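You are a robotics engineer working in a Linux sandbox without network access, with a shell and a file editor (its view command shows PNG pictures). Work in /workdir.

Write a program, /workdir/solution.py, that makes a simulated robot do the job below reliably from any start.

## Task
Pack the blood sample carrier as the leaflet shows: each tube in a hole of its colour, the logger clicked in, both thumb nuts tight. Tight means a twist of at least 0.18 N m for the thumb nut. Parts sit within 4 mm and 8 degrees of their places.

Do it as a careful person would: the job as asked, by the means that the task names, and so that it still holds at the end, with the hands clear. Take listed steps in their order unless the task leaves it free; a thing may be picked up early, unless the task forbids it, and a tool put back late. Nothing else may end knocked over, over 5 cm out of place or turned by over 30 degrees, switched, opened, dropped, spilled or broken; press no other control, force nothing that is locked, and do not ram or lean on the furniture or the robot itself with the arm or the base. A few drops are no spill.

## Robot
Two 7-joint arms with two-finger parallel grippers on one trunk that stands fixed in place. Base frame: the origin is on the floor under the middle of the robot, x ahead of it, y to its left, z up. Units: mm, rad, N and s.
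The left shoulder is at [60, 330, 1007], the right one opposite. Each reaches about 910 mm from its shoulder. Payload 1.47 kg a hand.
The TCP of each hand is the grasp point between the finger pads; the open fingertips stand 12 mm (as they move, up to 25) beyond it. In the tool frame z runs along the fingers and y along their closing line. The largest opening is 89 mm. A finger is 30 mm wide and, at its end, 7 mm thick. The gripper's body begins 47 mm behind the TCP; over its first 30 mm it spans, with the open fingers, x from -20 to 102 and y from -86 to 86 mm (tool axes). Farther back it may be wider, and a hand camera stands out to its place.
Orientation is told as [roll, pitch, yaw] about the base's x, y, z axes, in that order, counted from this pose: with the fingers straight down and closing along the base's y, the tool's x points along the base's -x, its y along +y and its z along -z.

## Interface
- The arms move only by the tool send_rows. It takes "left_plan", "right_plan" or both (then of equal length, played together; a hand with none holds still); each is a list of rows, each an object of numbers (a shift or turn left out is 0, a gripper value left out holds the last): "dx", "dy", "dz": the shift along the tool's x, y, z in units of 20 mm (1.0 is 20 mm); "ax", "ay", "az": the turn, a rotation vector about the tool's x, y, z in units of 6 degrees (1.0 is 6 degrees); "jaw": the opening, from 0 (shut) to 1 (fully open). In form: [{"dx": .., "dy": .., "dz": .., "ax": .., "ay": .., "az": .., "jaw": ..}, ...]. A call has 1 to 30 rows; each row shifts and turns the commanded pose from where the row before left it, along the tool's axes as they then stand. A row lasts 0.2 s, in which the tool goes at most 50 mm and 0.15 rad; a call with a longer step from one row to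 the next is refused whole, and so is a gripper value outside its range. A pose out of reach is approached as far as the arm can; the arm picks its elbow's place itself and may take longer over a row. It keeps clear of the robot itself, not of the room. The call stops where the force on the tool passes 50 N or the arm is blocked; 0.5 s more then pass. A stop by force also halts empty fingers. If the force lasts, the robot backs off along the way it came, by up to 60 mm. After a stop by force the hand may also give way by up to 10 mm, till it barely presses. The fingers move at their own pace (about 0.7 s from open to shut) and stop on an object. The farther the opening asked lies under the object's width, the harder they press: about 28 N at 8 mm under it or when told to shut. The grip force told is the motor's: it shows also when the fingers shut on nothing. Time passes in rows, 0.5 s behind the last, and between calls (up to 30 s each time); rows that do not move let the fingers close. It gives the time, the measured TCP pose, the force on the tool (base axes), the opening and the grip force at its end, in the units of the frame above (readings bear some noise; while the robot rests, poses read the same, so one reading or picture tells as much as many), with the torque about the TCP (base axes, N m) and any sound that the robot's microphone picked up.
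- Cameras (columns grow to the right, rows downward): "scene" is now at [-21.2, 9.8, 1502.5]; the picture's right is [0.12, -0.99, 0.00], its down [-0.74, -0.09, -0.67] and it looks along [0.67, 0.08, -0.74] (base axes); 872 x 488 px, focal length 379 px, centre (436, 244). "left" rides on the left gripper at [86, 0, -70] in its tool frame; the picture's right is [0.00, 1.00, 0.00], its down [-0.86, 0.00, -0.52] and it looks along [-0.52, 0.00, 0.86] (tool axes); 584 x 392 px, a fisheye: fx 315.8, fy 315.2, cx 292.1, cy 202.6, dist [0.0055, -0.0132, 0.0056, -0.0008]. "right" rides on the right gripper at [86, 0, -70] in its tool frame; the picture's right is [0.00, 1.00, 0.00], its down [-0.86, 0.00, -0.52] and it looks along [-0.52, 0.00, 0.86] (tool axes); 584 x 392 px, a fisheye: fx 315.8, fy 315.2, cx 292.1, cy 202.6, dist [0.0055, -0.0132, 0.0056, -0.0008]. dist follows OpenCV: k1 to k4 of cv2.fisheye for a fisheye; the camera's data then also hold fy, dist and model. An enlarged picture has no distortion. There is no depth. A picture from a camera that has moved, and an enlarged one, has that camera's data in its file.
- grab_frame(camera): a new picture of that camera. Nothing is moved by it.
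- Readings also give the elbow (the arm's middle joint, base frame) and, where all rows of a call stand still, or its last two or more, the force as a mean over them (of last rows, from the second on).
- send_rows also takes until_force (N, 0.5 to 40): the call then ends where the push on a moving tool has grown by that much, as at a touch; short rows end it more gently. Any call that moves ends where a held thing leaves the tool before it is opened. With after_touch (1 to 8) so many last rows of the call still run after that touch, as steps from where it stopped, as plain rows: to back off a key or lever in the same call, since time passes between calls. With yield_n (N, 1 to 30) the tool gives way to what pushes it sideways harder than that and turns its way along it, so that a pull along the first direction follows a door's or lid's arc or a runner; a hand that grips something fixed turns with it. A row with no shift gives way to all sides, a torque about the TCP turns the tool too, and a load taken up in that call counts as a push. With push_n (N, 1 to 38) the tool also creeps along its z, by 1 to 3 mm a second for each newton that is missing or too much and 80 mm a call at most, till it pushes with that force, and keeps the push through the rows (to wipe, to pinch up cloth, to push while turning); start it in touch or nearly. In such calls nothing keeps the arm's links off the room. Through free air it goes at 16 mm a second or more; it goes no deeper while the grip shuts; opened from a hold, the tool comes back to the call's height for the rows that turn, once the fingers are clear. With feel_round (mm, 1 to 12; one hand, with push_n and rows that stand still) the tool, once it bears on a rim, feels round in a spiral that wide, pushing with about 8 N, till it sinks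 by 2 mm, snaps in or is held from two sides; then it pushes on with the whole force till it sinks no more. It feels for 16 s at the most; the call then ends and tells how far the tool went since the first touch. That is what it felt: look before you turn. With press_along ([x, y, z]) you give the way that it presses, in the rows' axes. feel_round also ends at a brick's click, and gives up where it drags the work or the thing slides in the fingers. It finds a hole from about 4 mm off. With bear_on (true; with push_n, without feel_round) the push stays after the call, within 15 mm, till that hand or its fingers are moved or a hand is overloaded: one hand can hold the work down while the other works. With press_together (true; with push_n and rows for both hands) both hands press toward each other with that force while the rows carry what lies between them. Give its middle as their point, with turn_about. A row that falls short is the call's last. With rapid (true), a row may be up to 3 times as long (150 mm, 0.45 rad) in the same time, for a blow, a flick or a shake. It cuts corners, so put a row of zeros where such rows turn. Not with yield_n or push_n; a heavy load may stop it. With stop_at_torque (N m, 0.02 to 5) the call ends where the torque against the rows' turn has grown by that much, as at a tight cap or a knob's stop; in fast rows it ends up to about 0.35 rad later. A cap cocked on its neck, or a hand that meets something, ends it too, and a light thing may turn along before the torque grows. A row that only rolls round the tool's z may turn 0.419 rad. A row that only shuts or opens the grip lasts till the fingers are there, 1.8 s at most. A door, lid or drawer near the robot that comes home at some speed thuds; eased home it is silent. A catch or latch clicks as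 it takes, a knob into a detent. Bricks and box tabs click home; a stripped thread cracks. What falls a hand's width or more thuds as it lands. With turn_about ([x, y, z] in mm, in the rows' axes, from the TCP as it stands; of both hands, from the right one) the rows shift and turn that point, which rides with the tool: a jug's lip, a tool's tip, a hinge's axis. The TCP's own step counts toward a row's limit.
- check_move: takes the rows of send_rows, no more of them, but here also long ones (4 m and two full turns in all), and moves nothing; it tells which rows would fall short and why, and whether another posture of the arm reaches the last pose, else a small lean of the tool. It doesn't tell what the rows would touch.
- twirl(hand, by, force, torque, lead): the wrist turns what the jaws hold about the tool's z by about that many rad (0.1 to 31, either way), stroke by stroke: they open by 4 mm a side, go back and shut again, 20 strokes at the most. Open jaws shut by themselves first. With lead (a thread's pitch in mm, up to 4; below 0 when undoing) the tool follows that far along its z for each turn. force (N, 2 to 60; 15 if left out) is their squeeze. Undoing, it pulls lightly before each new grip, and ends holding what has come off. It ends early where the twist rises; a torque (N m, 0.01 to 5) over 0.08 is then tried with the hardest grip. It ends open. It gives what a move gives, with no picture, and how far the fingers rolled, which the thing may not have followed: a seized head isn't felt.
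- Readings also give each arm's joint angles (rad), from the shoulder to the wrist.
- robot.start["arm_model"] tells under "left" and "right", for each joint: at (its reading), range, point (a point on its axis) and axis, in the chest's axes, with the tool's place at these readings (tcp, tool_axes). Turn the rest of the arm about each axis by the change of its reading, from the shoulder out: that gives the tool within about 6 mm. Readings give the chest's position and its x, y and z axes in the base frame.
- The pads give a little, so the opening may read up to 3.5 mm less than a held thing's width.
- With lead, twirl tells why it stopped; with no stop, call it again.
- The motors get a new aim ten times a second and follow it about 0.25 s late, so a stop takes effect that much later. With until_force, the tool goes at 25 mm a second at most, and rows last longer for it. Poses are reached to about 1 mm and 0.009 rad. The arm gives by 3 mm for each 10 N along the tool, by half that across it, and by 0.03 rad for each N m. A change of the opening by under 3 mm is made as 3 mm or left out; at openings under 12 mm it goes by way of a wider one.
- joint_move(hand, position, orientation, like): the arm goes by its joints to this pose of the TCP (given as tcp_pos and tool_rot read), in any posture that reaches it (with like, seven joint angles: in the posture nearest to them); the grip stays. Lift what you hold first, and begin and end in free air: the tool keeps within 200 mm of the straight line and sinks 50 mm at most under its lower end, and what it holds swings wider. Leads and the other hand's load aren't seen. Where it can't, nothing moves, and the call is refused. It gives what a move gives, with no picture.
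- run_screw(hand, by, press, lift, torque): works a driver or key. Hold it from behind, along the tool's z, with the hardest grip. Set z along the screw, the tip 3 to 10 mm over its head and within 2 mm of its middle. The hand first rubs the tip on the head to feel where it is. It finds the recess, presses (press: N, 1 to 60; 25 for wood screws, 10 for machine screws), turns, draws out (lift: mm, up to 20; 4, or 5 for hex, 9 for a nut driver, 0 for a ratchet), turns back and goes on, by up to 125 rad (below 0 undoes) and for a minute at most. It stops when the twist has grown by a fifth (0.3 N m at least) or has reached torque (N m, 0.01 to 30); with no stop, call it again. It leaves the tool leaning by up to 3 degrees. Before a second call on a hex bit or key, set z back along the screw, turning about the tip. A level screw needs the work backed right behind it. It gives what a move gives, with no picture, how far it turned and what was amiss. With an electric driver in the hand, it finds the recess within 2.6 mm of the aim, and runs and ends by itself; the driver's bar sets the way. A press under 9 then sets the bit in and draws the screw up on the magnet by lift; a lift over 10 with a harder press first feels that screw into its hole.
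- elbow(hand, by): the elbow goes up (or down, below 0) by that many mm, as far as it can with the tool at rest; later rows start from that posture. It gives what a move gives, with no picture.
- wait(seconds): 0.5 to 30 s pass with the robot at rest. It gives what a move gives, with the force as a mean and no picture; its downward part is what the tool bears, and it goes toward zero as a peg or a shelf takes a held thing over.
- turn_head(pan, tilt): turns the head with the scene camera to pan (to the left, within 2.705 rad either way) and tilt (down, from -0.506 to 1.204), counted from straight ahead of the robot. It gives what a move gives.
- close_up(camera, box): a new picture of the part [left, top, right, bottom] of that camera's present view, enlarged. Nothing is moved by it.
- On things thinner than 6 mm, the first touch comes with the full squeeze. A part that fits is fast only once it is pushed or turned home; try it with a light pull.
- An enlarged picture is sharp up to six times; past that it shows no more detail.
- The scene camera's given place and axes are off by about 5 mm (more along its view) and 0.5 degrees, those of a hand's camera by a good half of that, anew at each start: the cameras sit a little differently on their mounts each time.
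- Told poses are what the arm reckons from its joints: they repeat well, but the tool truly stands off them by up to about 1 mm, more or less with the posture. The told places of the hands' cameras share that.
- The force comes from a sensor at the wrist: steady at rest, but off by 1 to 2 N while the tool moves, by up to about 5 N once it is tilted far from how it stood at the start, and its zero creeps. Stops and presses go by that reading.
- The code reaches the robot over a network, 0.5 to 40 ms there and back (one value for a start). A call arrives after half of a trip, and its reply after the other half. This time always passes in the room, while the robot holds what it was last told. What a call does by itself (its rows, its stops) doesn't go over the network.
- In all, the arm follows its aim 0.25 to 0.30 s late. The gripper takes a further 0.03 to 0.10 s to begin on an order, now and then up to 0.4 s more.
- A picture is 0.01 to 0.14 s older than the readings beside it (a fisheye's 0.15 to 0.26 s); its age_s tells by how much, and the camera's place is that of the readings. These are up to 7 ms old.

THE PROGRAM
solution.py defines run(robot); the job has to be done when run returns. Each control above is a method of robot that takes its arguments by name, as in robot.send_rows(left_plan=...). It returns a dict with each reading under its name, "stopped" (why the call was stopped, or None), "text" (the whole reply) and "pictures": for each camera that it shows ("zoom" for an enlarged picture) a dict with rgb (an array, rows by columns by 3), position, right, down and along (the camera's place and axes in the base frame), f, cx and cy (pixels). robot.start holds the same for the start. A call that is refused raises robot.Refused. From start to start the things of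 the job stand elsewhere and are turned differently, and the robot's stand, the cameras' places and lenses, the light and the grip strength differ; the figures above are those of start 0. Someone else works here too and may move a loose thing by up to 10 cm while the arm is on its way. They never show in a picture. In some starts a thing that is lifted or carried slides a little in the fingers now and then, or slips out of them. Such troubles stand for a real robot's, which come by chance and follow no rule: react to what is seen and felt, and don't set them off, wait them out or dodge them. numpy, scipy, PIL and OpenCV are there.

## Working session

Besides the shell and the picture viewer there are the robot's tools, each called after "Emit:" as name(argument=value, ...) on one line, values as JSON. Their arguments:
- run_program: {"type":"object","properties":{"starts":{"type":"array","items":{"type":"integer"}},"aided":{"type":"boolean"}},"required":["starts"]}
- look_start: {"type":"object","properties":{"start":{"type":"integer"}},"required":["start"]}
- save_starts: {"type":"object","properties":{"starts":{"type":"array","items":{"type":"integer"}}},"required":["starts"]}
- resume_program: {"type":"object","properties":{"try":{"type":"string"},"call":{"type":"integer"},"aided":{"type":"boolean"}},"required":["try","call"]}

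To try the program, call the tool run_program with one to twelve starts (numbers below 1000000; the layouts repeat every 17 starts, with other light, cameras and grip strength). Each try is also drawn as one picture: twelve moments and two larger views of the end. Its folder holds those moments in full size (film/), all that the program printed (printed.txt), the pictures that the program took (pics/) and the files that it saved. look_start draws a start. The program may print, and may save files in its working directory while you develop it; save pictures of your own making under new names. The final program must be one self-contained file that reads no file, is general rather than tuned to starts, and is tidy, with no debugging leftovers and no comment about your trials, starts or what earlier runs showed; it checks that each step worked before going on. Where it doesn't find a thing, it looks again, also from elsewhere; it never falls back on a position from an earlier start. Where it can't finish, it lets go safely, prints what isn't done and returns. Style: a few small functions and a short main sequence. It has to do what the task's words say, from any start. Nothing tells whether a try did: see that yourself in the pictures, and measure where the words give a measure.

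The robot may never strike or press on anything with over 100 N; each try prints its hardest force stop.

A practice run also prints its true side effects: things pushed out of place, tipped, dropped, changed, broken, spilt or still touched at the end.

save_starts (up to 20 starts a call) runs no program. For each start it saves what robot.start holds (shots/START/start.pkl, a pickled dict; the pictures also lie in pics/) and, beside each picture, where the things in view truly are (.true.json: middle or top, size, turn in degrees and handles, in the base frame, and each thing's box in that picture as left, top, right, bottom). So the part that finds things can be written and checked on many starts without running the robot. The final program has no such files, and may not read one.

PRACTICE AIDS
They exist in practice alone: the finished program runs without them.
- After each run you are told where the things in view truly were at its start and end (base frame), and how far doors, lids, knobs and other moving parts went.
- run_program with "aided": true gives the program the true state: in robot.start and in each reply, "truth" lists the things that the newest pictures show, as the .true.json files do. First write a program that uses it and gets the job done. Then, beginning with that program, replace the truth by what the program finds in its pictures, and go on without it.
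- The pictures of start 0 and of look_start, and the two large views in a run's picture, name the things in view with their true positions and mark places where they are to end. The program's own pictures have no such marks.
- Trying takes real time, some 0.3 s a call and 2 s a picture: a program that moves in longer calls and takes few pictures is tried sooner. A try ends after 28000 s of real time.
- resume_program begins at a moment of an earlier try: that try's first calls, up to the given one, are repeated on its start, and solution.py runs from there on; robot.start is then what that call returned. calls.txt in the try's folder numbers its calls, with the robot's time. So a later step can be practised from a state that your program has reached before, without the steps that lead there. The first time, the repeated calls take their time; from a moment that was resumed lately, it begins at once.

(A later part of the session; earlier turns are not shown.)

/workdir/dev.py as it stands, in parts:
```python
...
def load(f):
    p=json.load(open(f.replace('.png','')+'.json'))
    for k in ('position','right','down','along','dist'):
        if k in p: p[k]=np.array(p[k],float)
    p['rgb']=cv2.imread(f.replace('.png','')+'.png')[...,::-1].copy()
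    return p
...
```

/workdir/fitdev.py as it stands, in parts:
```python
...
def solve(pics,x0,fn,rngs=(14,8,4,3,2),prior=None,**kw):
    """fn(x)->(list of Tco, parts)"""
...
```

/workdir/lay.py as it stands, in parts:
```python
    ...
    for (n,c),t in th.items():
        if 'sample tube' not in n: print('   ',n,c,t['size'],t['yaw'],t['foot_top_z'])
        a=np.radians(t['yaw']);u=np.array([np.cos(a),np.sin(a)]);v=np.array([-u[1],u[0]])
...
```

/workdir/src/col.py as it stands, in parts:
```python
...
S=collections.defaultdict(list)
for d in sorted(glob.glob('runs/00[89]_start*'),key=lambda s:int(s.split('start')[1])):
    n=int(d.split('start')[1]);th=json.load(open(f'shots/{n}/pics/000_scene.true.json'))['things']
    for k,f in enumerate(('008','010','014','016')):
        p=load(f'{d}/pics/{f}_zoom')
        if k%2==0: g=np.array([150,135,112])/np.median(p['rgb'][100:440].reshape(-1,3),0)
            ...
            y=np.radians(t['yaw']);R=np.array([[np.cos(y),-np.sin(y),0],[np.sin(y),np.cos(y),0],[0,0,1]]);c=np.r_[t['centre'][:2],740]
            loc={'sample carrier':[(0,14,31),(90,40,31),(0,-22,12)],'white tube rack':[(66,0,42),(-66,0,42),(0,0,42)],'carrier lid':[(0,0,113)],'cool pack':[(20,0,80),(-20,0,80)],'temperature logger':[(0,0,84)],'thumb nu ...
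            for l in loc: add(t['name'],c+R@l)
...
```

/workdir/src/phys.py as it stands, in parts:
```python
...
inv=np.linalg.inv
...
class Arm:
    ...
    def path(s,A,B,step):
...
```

```bash
cd /workdir && cat > src/a_vision.py <<'E'
"""Pack the blood sample carrier: rack, tubes, cool packs, logger, lid and thumb nuts.

Lengths are in mm, angles in rad, poses are 4 x 4 matrices in the base frame. Things are
found in the hand cameras by their colour and then fitted by their edges.
"""
from dataclasses import dataclass, field
from itertools import product

import cv2
import numpy as np
from numpy.linalg import inv, norm
from scipy.ndimage import map_coordinates
from scipy.spatial.transform import Rotation


# ---------------------------------------------------------------- geometry

def frame(x=0.0, y=0.0, z=0.0, yaw=0.0):
    c, s = np.cos(yaw), np.sin(yaw)
    return np.array([[c, -s, 0, x], [s, c, 0, y], [0, 0, 1, z], [0, 0, 0, 1]])


def motion(vector):
    """The pose given by a shift and a rotation vector."""
    pose = frame(*vector[:3])
    pose[:3, :3] = Rotation.from_rotvec(vector[3:6]).as_matrix()
    return pose


def turn_of(pose):
    return Rotation.from_matrix(pose[:3, :3]).as_rotvec()


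def moved(pose, points):
    return points @ pose[:3, :3].T + pose[:3, 3]


def raised(pose, by):
    return frame(z=by) @ pose


def at_height(pose, z):
    return raised(pose, z - pose[2, 3])


def tool(heading, lean):
    """Fingers down, the camera towards `heading`, the wrist leaning away from it."""
    return frame(yaw=heading) @ motion([0, 0, 0, 0, -lean, 0]) @ np.diag([1.0, -1, -1, 1])


def oblong(length, width, *levels, x=0.0, y=0.0, corner=0.0):
    """The outline of a rectangle with round corners, at each of these heights."""
    angles = np.linspace(0, np.pi / 2, 8 if corner else 1)
    return np.array([[x + i * (length / 2 - corner) + corner * np.cos(a + k * np.pi / 2),
                      y + j * (width / 2 - corner) + corner * np.sin(a + k * np.pi / 2), z]
                     for z in levels
                     for k, (i, j) in enumerate(((1, 1), (-1, 1), (-1, -1), (1, -1)))
                     for a in angles])


def disc(radius, *levels, x=0.0, y=0.0):
    return oblong(2 * radius, 2 * radius, *levels, x=x, y=y, corner=radius)


def along(line, spacing):
    """Points at about even steps along a line through these points."""
    run = np.r_[0, np.cumsum(norm(np.diff(line, axis=0), axis=1))]
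    steps = np.linspace(0, run[-1], int(run[-1] / spacing) + 2)
    return np.stack([np.interp(steps, run, column) for column in line.T], 1)


def surface(prism):
    """Points all over the sides and the top of a prism."""
    low, high = (along(np.vstack([ring, ring[:1]]), 5) for ring in np.split(prism, 2))
    sides = [low + (high - low) * t for t in np.linspace(0, 1, int(np.ptp(prism[:, 2]) / 7) + 2)]
    top = [high[::2] + (high.mean(0) - high[::2]) * t for t in (0.25, 0.5, 0.75)]
    return np.vstack(sides + top)


# ---------------------------------------------------------------- the things of the job

BENCH = 740.0                       # nominal height of the bench, measured anew by each hand
BENCH_COLOUR = (150, 135, 112)      # pictures are white-balanced to this
COLOURS = {  # hue, half its range, saturation, brightness; RGB weights that make the colour stand out
    "blue": (220, 16, (0.35, 1), (35, 400), (-1, 0, 1)),
    "cyan": (181, 17, (0.22, 1), (45, 400), (-1, 0.5, 0.5)),
    "orange": (20, 10, (0.48, 1), (65, 400), (1, -0.6, -0.4)),
    "purple": (274, 22, (0.28, 1), (45, 400), (0, -1, 1)),
    "red": (358, 12, (0.42, 1), (60, 400), (1, -1, 0)),
    "yellow": (48, 10, (0.52, 1), (70, 400), (0.5, 0.5, -1)),
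    "green": (127, 26, (0.28, 1), (45, 400), (-1, 1, 0)),
    "white": (0, 180, (0, 0.13), (105, 400), (-0.3, 0, 1)),
    "dark": (0, 180, (0, 0.25), (0, 88), (-0.5, -0.5, 0)),
}
HOLE_COLUMNS = {"purple": -48, "red": -16, "yellow": 16, "green": 48}
HOLE_ROWS = (14, -14)
POCKET, FLOOR, DECK, LEDGE = -22, 12, 32, 26
SLOT_ROW, PACK_SLOTS, POSTS, POST_TOP = 34, (-53, 53), (-94, 94), 126


@dataclass
class Kind:
    name: str
    colour: str                 # the colour it is found by
    blob: np.ndarray            # the part of it that has this colour
    solids: list                # prisms that make it up
    outlines: list              # (points, colour inside) of the edges to fit
    turns: int = 1              # in how many turns about its axis it looks alike
    grips: list = field(default_factory=list)   # (heading, width, depth, shifts, play)

    def __post_init__(self):
        self.skin = np.vstack([surface(prism) for prism in self.solids])
        self.height = self.skin[:, 2].max()


def tube_kind(colour):
    cap = np.vstack([disc(8, 66, 83), disc(7, 84)])
    return Kind(f"{colour} tube", colour, cap, [disc(8, 66, 84), disc(6.5, 2, 66)], [(cap, colour)],
                12, [(0, 16, 14, (0,), 4), (np.pi / 2, 16, 14, (0,), 4)])


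CARRIER = Kind(
    "carrier", "blue", oblong(220, 120, 0, DECK),
    [oblong(220, 120, 0, DECK)] + [disc(r, low, high, x=x) for x in POSTS
                                   for r, low, high in ((6, DECK, 108), (3, 108, POST_TOP))],
    [(np.vstack([oblong(220, 120, LEDGE, corner=6), oblong(212, 112, DECK, corner=3)]), "blue"),
     (oblong(147.7, 57.6, DECK, y=POCKET), "dark"), (oblong(27.3, 17.3, DECK, y=SLOT_ROW), "dark")]
    + [(oblong(65.4, 21.3, DECK, x=x, y=SLOT_ROW), "dark") for x in PACK_SLOTS])
RACK = Kind(
    "rack", "white", oblong(146, 56, 42), [oblong(146, 56, 0, 42)],
    [(disc(12, 42, x=x, y=y), colour) for colour, x in HOLE_COLUMNS.items() for y in HOLE_ROWS],
    1, [(0, 56, 17, (0, -15, 15, -30, 30), 14)])
TUBES = {colour: tube_kind(colour) for colour in HOLE_COLUMNS}
STAND = Kind("tube stand", "dark", oblong(170, 80, 0, 36), [oblong(170, 80, 0, 36)],
             [(oblong(170, 80, 0, 36, corner=3), "dark")], 2)
PACK_BODY = np.vstack([oblong(64, 20, 1, 79, corner=1.5), oblong(62, 18, 0, 80, corner=0.5)])
PACK = Kind("cool pack", "cyan", PACK_BODY, [oblong(64, 20, 0, 80), disc(6, 80, 88)], [(PACK_BODY, "cyan")],
            2, [(0, 20, 30, (0, -18, 18), 10), (np.pi / 2, 64, 24, (0, -5, 5), 8)])
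LOGGER_BODY = np.vstack([oblong(26, 16, 1, 83, corner=1.5), oblong(24, 14, 0, 84, corner=0.5)])
LOGGER = Kind("logger", "orange", LOGGER_BODY, [oblong(26, 16, 0, 84)], [(LOGGER_BODY, "orange")],
              1, [(0, 16, 16, (0,), 8), (np.pi / 2, 26, 16, (0,), 8)])
HANDLE = np.vstack([oblong(76, 14, 87, 112, corner=2), oblong(74, 12, 113, corner=1)])
LID = Kind("lid", "blue", HANDLE, [oblong(220, 120, 0, 87), oblong(76, 14, 87, 113)], [(HANDLE, "blue")],
           2, [(0, 14, 22, (0, -15, 15), 14), (np.pi / 2, 76, 21, (0,), 12)])
NUT = Kind("thumb nut", "dark", disc(14, 0, 18), [disc(14, 0, 18)], [(disc(14, 0, 18), "dark")],
           12, [(0, 28, 13, (0,), 8)])
STOCK = [CARRIER, RACK, STAND, LID, LOGGER] + 2 * [PACK, NUT, *TUBES.values()]


@dataclass(eq=False)
class Thing:
    kind: Kind
    pose: np.ndarray
    score: float = 0.0
    seat: np.ndarray = None     # its pose on the carrier, once it is packed

    def solids(self):
        return [moved(self.pose, prism) for prism in self.kind.solids]


# ---------------------------------------------------------------- seeing

class Picture:
    def __init__(self, shot, balance, mount, fingers):
        self.rgb = cv2.GaussianBlur(shot["rgb"].astype(np.float32) * np.float32(balance), (0, 0), 0.8)
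        self.hsv = cv2.cvtColor(self.rgb, cv2.COLOR_RGB2HSV)
        self.focal, self.centre = shot["f"], np.array([shot["cx"], shot["cy"]]) - 0.5
        told = frame(*shot["position"])
        told[:3, :3] = Rotation.from_matrix(np.transpose([shot["right"], shot["down"], shot["along"]])).as_matrix()
        self.camera = told @ mount
        self.fingers = self.cover(fingers) > 0
        self.channels = {}

    def pixels(self, points):
        seen = moved(inv(self.camera), points)
        return seen[:, :2] / np.maximum(seen[:, 2:], 10) * self.focal + self.centre

    def hull(self, points):
        return cv2.convexHull(np.float32(self.pixels(points)))

    def ground(self, pixels, z):
        """Where the rays through these pixels meet the height z."""
        rays = np.insert((pixels - self.centre) / self.focal, 2, 1, axis=-1) @ self.camera[:3, :3].T
        return self.camera[:3, 3] + rays * (z - self.camera[2, 3]) / rays[..., 2:]

    def mask(self, colour):
        hue, spread, saturation, brightness, _ = COLOURS[colour]
        h, s, v = cv2.split(self.hsv)
        return ((abs((h - hue + 180) % 360 - 180) <= spread) & (s >= saturation[0]) & (s <= saturation[1])
                & (v >= brightness[0]) & (v <= brightness[1]) & ~self.fingers)

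    def blobs(self, colour):
        mask = cv2.morphologyEx(np.uint8(self.mask(colour)), cv2.MORPH_OPEN, np.ones((2, 2)))
        return [c for c in cv2.findContours(mask, cv2.RETR_LIST, cv2.CHAIN_APPROX_NONE)[0]
                if cv2.contourArea(c, True) < -60]

    def cover(self, solids):
        """For each pixel, the top of the highest of these solids that shows there."""
        tops = np.zeros(self.rgb.shape[:2], np.float32)
        for solid in sorted(solids, key=lambda s: s[:, 2].max()):
            if moved(inv(self.camera), solid)[:, 2].min() > 10:
                cv2.fillConvexPoly(tops, np.int32(self.hull(solid)), float(solid[:, 2].max()))
        return cv2.dilate(tops, np.ones((5, 5)))

    def edges(self, pose, outline, colour, reach, cover):
        """Visible points of an outline, their normals, and the edge found within `reach` pixels of each."""
        if colour not in self.channels:
            self.channels[colour] = self.rgb @ np.float32(COLOURS[colour][4])
        corners = self.pixels(moved(pose, outline))
        ring = cv2.convexHull(np.float32(corners), returnPoints=False)[:, 0]
        ring = np.r_[ring, ring[0]]
        sides = np.diff(corners[ring], axis=0)
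        run = np.r_[0, np.cumsum(norm(sides, axis=1))]
        steps = np.arange(1, min(run[-1], 8000), 4)
        points = np.stack([np.interp(steps, run, column) for column in outline[ring].T], 1)
        normals = (sides[:, ::-1] * (1, -1) / np.diff(run)[:, None])[np.searchsorted(run, steps) - 1]
        placed = moved(pose, points)
        pixels = self.pixels(placed)
        hidden = map_coordinates(cover + 1e4 * self.fingers, pixels.T[::-1], order=0, cval=1e4) > placed[:, 2] + 2
        points, normals, pixels = points[~hidden], normals[~hidden], pixels[~hidden]
        offsets = np.arange(-reach - 2, reach + 2.1, 0.5)
        grid = pixels[:, None] + offsets[:, None] * normals[:, None]
        profile = map_coordinates(self.channels[colour], [grid[..., 1], grid[..., 0]], order=1, mode="nearest")
        slope, offsets = (profile[:, :-4] - profile[:, 4:]) / 2, offsets[3:-3]
        best = np.argmax(slope[:, 1:-1] * np.exp(-0.5 * (offsets / reach) ** 2), axis=1)
        before, peak, after = (slope[np.arange(len(best)), best + k] for k in range(3))
        bend = np.minimum(before - 2 * peak + after, -1e-6)
        offset = np.where((peak > 2) & (peak >= np.maximum(before, after)),
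                          offsets[best] + 0.25 * (before - after) / bend, np.nan)
        return points, normals, pixels + offset[:, None] * normals, len(steps)


ON_BENCH = (30, 30, 0.01, 1e-4, 1e-4, 0.3)      # how far a fit may shift and turn a thing


def fit(pictures, pose, outlines, slack=ON_BENCH, others=(), pivot=None, reaches=(10, 5, 3, 2)):
    """Fit a thing's pose to its edges; six more figures in `slack` also fit the camera on its mount.

    Gives the pose, the share of the visible outline that lies on an edge, the share of the
    outline that is visible, and the camera's correction.
    """
    pivot = pose if pivot is None else pivot
    covers = [picture.cover(others) for picture in pictures]
    slack, size = np.array(slack), len(slack)

    def placed(x):
        return pivot @ motion(x) @ inv(pivot) @ pose

    def apparent(picture, x):
        return picture.camera @ inv(picture.camera @ motion(x[6:])) @ placed(x) if size > 6 else placed(x)

    def misfit(x):
        return np.concatenate([((p.pixels(moved(apparent(p, x), points)) - found) * normals).sum(1)
                               for p, (points, normals, found) in zip(pictures, seen)])

    x = np.zeros(size)
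    for reach in reaches:
        edges = [[p.edges(apparent(p, x), *outline, reach, cover) for outline in outlines]
                 for p, cover in zip(pictures, covers)]
        seen = [[np.vstack([e[k] for e in found]) for k in range(3)] for found in edges]
        error = misfit(x)
        good = np.isfinite(error)
        slopes = np.stack([(misfit(x + step) - error)[good] / 1e-5 for step in 1e-5 * np.eye(size)], 1)
        step = np.zeros(size)
        for scale in np.geomspace(reach, max(0.4, reach / 5), 8):
            weighted = slopes.T / (1 + ((error[good] + slopes @ step) / scale) ** 2)
            step = -np.linalg.solve(weighted @ slopes + np.diag(slack ** -2.0), weighted @ error[good] + x / slack ** 2)
        x = x + step
    support = np.sum(abs(misfit(x)) < 1.3) / max(len(error), 12)
    visible = len(error) / max(sum(e[3] for found in edges for e in found), 1)
    return placed(x), support, visible, motion(x[6:]) if size > 6 else None


def overlay(picture, blob, kind, pose):
    """Slide a thing over the bench till it covers the blob; gives their overlap and that pose."""
    def middle(hull):
        m = cv2.moments(hull)
        return picture.ground(np.array([m["m10"], m["m01"]]) / max(m["m00"], 1), centre[2])

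    centre = moved(pose, kind.blob).mean(0)
    pose = frame(*(middle(blob) - centre)) @ pose
    pose = frame(*(middle(blob) - middle(picture.hull(moved(pose, kind.blob))))) @ pose
    hull = picture.hull(moved(pose, kind.blob))
    common = cv2.intersectConvexConvex(blob, hull)[0]
    return common / (cv2.contourArea(blob) + cv2.contourArea(hull) - common), pose


def spot(picture, kind, base, others=()):
    """All things of this kind that stand at the height `base` in the picture."""
    things = []
    for blob in picture.blobs(kind.colour):
        blob = cv2.convexHull(np.float32(blob))
        yaws = np.arange(0, np.pi, np.pi / 18) if kind.turns <= 2 else [0]
        overlap, pose = max((overlay(picture, blob, kind, frame(z=base, yaw=yaw)) for yaw in yaws), key=lambda m: m[0])
        if overlap > 0.62:
            fits = [fit([picture], pose @ frame(yaw=yaw), kind.outlines, others=others)
                    for yaw in ((0, np.pi) if kind.turns == 1 else (0,))]
            pose, support, visible, _ = max(fits, key=lambda f: f[1])
            if support > 0.6 and visible > 0.5:
                things.append(Thing(kind, pose, overlap * support * visible))
    return things
E
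cat > src/t_spot.py <<'E'
import sys,time,glob,json;sys.path[:0]=['.','src']
from a_vision import *
from dev import load
np.set_printoptions(precision=1,suppress=True)
names={'carrier':'sample carrier','rack':'white tube rack','lid':'carrier lid','logger':'temperature logger'}
kinds=list({k.name:k for k in STOCK}.values())
for d in sorted(glob.glob('runs/00[89]_start*'),key=lambda s:int(s.split('start')[1])):
    n=int(d.split('start')[1]);th=json.load(open(f'shots/{n}/pics/000_scene.true.json'))['things']
    t0=time.time();hits={i:[] for i in range(len(th))};false=[];st=[]
    for k,f in enumerate(('008','010','014','016')):
        p=load(f'{d}/pics/{f}_zoom')
        if k%2==0: g=np.array([150,135,112])/np.median(p['rgb'][100:440].reshape(-1,3),0)
        P=Picture(p,g,np.eye(4),[])
        for kind in kinds:
            for t in spot(P,kind,746 if kind in TUBES.values() else 740):
                nm=names.get(kind.name,kind.name.replace(' tube',' sample tube'))
                m=[i for i,q in enumerate(th) if q['name']==nm and norm(np.array(q['centre'][:2])-t.pose[:2,3])<14]
                if m:
                    dy=(np.degrees(np.arctan2(t.pose[1,0],t.pose[0,0]))-th[m[0]]['yaw']); per=360/kind.turns if kind.name!='logger' else 180; dy=(dy+per/2)%per-per/2
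                    hits[m[0]].append((t.score,dy if kind.turns<=2 else 0))
                elif kind is STAND: st.append(round(t.score,2))
                else: false.append(f'{kind.name}@{t.pose[0,3]:.0f},{t.pose[1,3]:.0f}:{t.score:.2f}')
    print(n,f'{time.time()-t0:.1f}s','stand',st,' '.join(th[i]['name'].split()[-1][:3]+':'+(f'{max(h)[0]:.2f}'+(f'({max(h)[1]:.0f})' if abs(max(h)[1])>1.5 else '') if h else 'MISS') for i,h in hits.items() if 'tube' not in th[i]['name'][-4:] or not h or max(h)[0]<.7),'| false',len(false),[f for f in false if float(f.split(':')[1])>.55][:4])
E
python3 src/t_spot.py
```

```text
0 0.7s stand [] car:0.63 rac:MISS lid:0.28 tub:0.68 pac:0.78 pac:0.52 log:0.61 nut:0.67 nut:0.74 | false 0 []
1 0.7s stand [] car:0.70 rac:MISS lid:MISS tub:0.69 tub:0.70 tub:0.62 pac:0.77 pac:0.53 log:0.70 nut:0.62 nut:0.66 | false 0 []
2 0.7s stand [np.float64(0.74)] car:0.78 rac:0.73 lid:MISS tub:0.65 tub:0.62 tub:0.68 tub:MISS tub:0.70 pac:0.71 pac:0.63 log:0.71 nut:0.79 nut:0.90 | false 0 []
3 0.7s stand [np.float64(0.65), np.float64(0.74)] car:0.74 rac:0.74 lid:MISS tub:0.70 pac:0.60 pac:0.46 log:0.78 nut:0.88 nut:0.71 | false 0 []
4 0.7s stand [] car:0.69 rac:0.65 lid:MISS tub:MISS tub:0.59 tub:0.57 tub:0.62 tub:0.56 pac:0.53 pac:0.65 log:0.70 nut:0.78 nut:0.69 | false 0 []
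5 0.7s stand [np.float64(0.64), np.float64(0.65)] car:0.65 rac:MISS lid:MISS tub:0.69 tub:0.64 tub:0.65 pac:0.52 pac:0.57 log:0.76 nut:0.62 nut:0.81 | false 0 []
6 0.7s stand [] car:0.69 rac:0.77 lid:MISS tub:0.69 tub:0.63 tub:0.65 pac:0.38 pac:0.65 log:0.67 nut:0.77 nut:0.58 | false 0 []
7 0.7s stand [np.float64(0.56)] car:0.77 rac:MISS lid:MISS tub:0.57 tub:0.61 tub:0.69 tub:0.66 tub:0.56 pac:0.67 pac:0.61 log:MISS nut:0.81 nut:0.74 | false 0 []
8 0.8s stand [np.float64(0.6)] car:0.77 rac:MISS lid:MISS tub:0.69 pac:MISS pac:0.53 log:0.60 nut:0.84 nut:0.67 | false 0 []
9 0.7s stand [np.float64(0.84), np.float64(0.56)] car:0.81 rac:MISS lid:0.30 tub:0.67 pac:0.60 pac:0.75 log:0.68 nut:0.81 nut:0.60 | false 0 []
10 0.7s stand [np.float64(0.64)] car:0.76 rac:0.71 lid:MISS tub:0.58 tub:0.66 tub:MISS pac:0.61 pac:0.58 log:0.77 nut:0.83 nut:0.71 | false 0 []
11 0.7s stand [] car:0.67 rac:MISS lid:MISS tub:MISS tub:0.61 tub:0.64 tub:0.60 tub:0.56 pac:0.50 pac:MISS log:0.61 nut:0.58 nut:0.69 | false 0 []
12 0.7s stand [np.float64(0.69), np.float64(0.67)] car:0.66 rac:0.76 lid:0.55 tub:0.70 tub:0.68 tub:0.69 tub:0.65 pac:MISS pac:0.52 log:0.66 nut:0.62 nut:0.74 | false 0 []
13 0.8s stand [] car:0.71 rac:0.77 lid:MISS tub:0.58 tub:0.66 pac:0.72 pac:0.76 log:MISS nut:0.74 nut:0.61 | false 0 []
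14 0.7s stand [np.float64(0.64)] car:0.67 rac:MISS lid:0.56 pac:0.55 pac:0.39 log:0.68 nut:0.60 nut:0.62 | false 0 []
15 0.7s stand [np.float64(0.81), np.float64(0.66)] car:0.55 rac:0.77 lid:0.56 tub:0.66 pac:0.75 pac:MISS log:0.65 nut:0.79 nut:0.79 | false 0 []
16 0.7s stand [np.float64(0.72), np.float64(0.67)] car:0.69 rac:MISS lid:0.53 tub:0.68 tub:0.68 tub:0.56 tub:0.59 tub:0.67 tub:0.59 tub:0.58 pac:0.65 pac:0.59 log:0.60 nut:0.84 nut:0.62 | false 0 []
```

```bash
cd /workdir && cat > src/dbg.py <<'E'
import sys;sys.path[:0]=['.','src']
import cv2,numpy as np
def sketch(P,items,s=2,masks=()):
    im=np.clip(P.rgb[...,::-1],0,255).astype(np.uint8).copy()
    im=cv2.resize(im,None,fx=s,fy=s,interpolation=cv2.INTER_CUBIC)
    for c in masks:
        for b in P.blobs(c): cv2.polylines(im,[np.int32((b+.5)*s)],True,(255,0,255),1)
    for pose,outlines in items:
        for V,c in outlines:
            h=P.hull(V@pose[:3,:3].T+pose[:3,3]); cv2.polylines(im,[np.round(((h+.5)*s-.5)*16).astype(np.int32)],True,(0,255,255),1,cv2.LINE_AA,4)
    return im
E
cat > src/t2.py <<'E'
import sys,time,glob,json;sys.path[:0]=['.','src']
from a_vision import *
from dev import load
from dbg import sketch
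K={'sample carrier':CARRIER,'white tube rack':RACK,'carrier lid':LID,'temperature logger':LOGGER,'cool pack':PACK,'thumb nut':NUT,**{c+' sample tube':k for c,k in TUBES.items()}}
ims=[]
for n,f in((11,'010'),(11,'014')):
    d=glob.glob(f'runs/00[89]_start{n}')[0];th=json.load(open(f'shots/{n}/pics/000_scene.true.json'))['things']
    p=load(f'{d}/pics/{f}_zoom');P=Picture(p,np.array([150,135,112])/np.median(p['rgb'][100:440].reshape(-1,3),0),np.eye(4),[])
    it=[]
    for t in th:
        k=K[t['name']];T,s,v,_=fit([P],frame(*t['centre'][:2],t['foot_top_z'][0],np.radians(t['yaw'])),k.outlines)
        if v>.3: it.append((T,k.outlines));print(k.name,round(s,2),round(v,2),max([round(overlay(P,cv2.convexHull(np.float32(b)),k,T)[0],2) for b in P.blobs(k.colour)],default=0))
    ims.append(sketch(P,it,3,('white','dark','cyan','blue','orange'))[450:1350,800:1750] if f=='010' else sketch(P,it,3,('white','dark','cyan','blue','orange'))[450:1350,500:1300])
cv2.imwrite('m.png',np.hstack(ims))
E
python3 src/t2.py
```

```text
carrier 0.57 0.69 0.69
rack 0.71 1.0 0.95
purple tube 0.47 1.0 0.86
purple tube 0.59 1.0 0.86
red tube 0.69 1.0 0.87
red tube 0.53 1.0 0.87
yellow tube 0.5 1.0 0.86
yellow tube 0.59 1.0 0.86
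green tube 0.6 1.0 0.87
green tube 0.56 1.0 0.87
logger 0.57 1.0 0.96
thumb nut 0.58 1.0 0.92
carrier 0.74 0.48 0.46
lid 0.63 1.0 0.85
cool pack 0.65 1.0 0.69
cool pack 0.78 1.0 0.56
thumb nut 0.77 1.0 0.95
```

View /workdir/m.png

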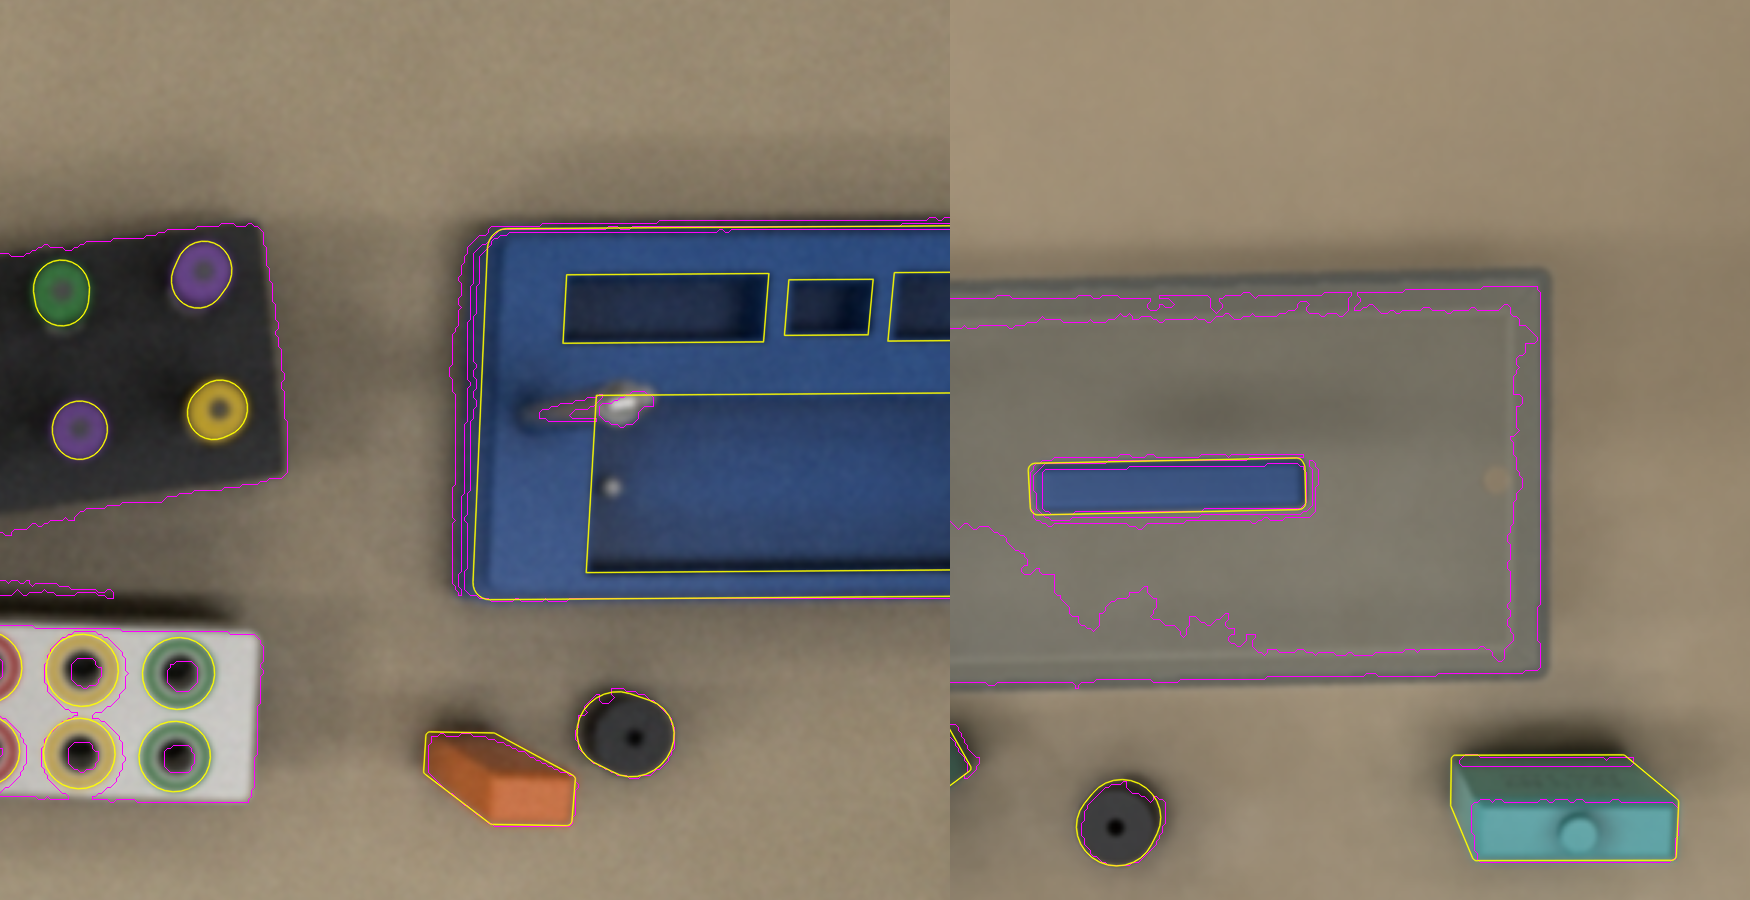

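```bash
cd /workdir && python3 - <<'E'
s=open('src/a_vision.py').read()
old=s[s.index("        best = np.argmax(slope[:, 1:-1]"):s.index("        return points, normals, pixels + offset")]
new='''        peaks = slope[:, 1:-1] * (slope[:, 1:-1] > np.maximum(np.maximum(slope[:, :-2], slope[:, 2:]), 1.5))
        best = np.argmax(peaks * np.exp(-0.5 * (offsets / reach) ** 2), axis=1)
        before, peak, after = (slope[np.arange(len(best)), best + k] for k in range(3))
        offset = offsets[best] + 0.25 * (before - after) / np.where(peaks.any(1), before - 2 * peak + after, np.nan)
'''
s=s.replace(old,new).replace('"cyan": (181, 17, (0.22, 1)','"cyan": (168, 30, (0.18, 1)')
open('src/a_vision.py','w').write(s)
E
sed -i 's/st.append(round(t.score,2))/pass/' src/t_spot.py; python3 src/t_spot.py
```

```text
0 0.7s stand [] car:0.89 rac:MISS lid:0.52 pac:0.98 pac:0.83 log:0.96 nut:0.86 nut:0.90 | false 3 []
1 0.8s stand [] car:0.90 rac:MISS lid:MISS pac:0.96 pac:0.92 log:0.89 nut:0.83 nut:0.95 | false 2 []
2 0.7s stand [] car:0.92 rac:0.96 lid:0.84 pac:0.96 pac:0.95 log:0.94 nut:0.92 nut:0.94 | false 3 []
3 0.7s stand [] car:0.89 rac:0.95 lid:0.64 pac:0.92 pac:0.86 log:0.93 nut:0.96 nut:0.96 | false 3 []
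4 0.8s stand [] car:0.91 rac:0.92 lid:0.74 pac:0.88 pac:0.93 log:0.97(2) nut:0.95 nut:0.93 | false 2 []
5 0.7s stand [] car:0.91 rac:MISS lid:0.69 pac:0.89 pac:0.95 log:0.94 nut:0.91 nut:0.85 | false 3 []
6 0.7s stand [] car:0.95 rac:0.94 lid:0.51 pac:0.94 pac:0.92 log:0.95 nut:0.85 nut:0.95 | false 3 ['yellow tube@551,233:0.58']
7 0.7s stand [] car:0.94 rac:MISS lid:0.68 pac:0.93 pac:0.95 log:0.89 nut:0.89 nut:0.90 | false 1 []
8 0.8s stand [] car:0.95 rac:MISS lid:0.64 pac:0.95 pac:0.90 log:0.95 nut:0.96 nut:0.78 | false 3 []
9 0.7s stand [] car:0.95 rac:MISS lid:0.68 pac:0.98 pac:0.95 log:0.93 nut:0.94 nut:0.74 | false 0 []
10 0.7s stand [] car:0.95 rac:0.94 lid:0.78 pac:0.92 pac:0.95 log:0.92 nut:0.96 nut:0.86 | false 0 []
11 0.7s stand [] car:0.93 rac:MISS lid:0.78 pac:0.94 pac:0.88 log:0.92 nut:0.79 nut:0.95 | false 0 []
12 0.7s stand [] car:0.94 rac:0.96 lid:0.88 pac:0.92 pac:0.89 log:0.84 nut:0.91 nut:0.96 | false 2 []
13 0.8s stand [] car:0.91 rac:0.90 lid:0.67 pac:0.96 pac:0.95 log:0.97 nut:0.96 nut:0.94 | false 3 []
14 0.7s stand [] car:0.94 rac:MISS lid:0.86 pac:0.95 pac:0.93 log:0.97 nut:0.97 nut:0.90 | false 4 []
15 0.7s stand [] car:0.71 rac:0.91 lid:0.67 pac:0.97 pac:0.90 log:0.97 nut:0.84 nut:0.97 | false 4 []
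16 0.6s stand [] car:0.94 rac:MISS lid:0.75 pac:0.94 pac:0.94 log:0.94 nut:0.97 nut:0.77 | false 2 []
```

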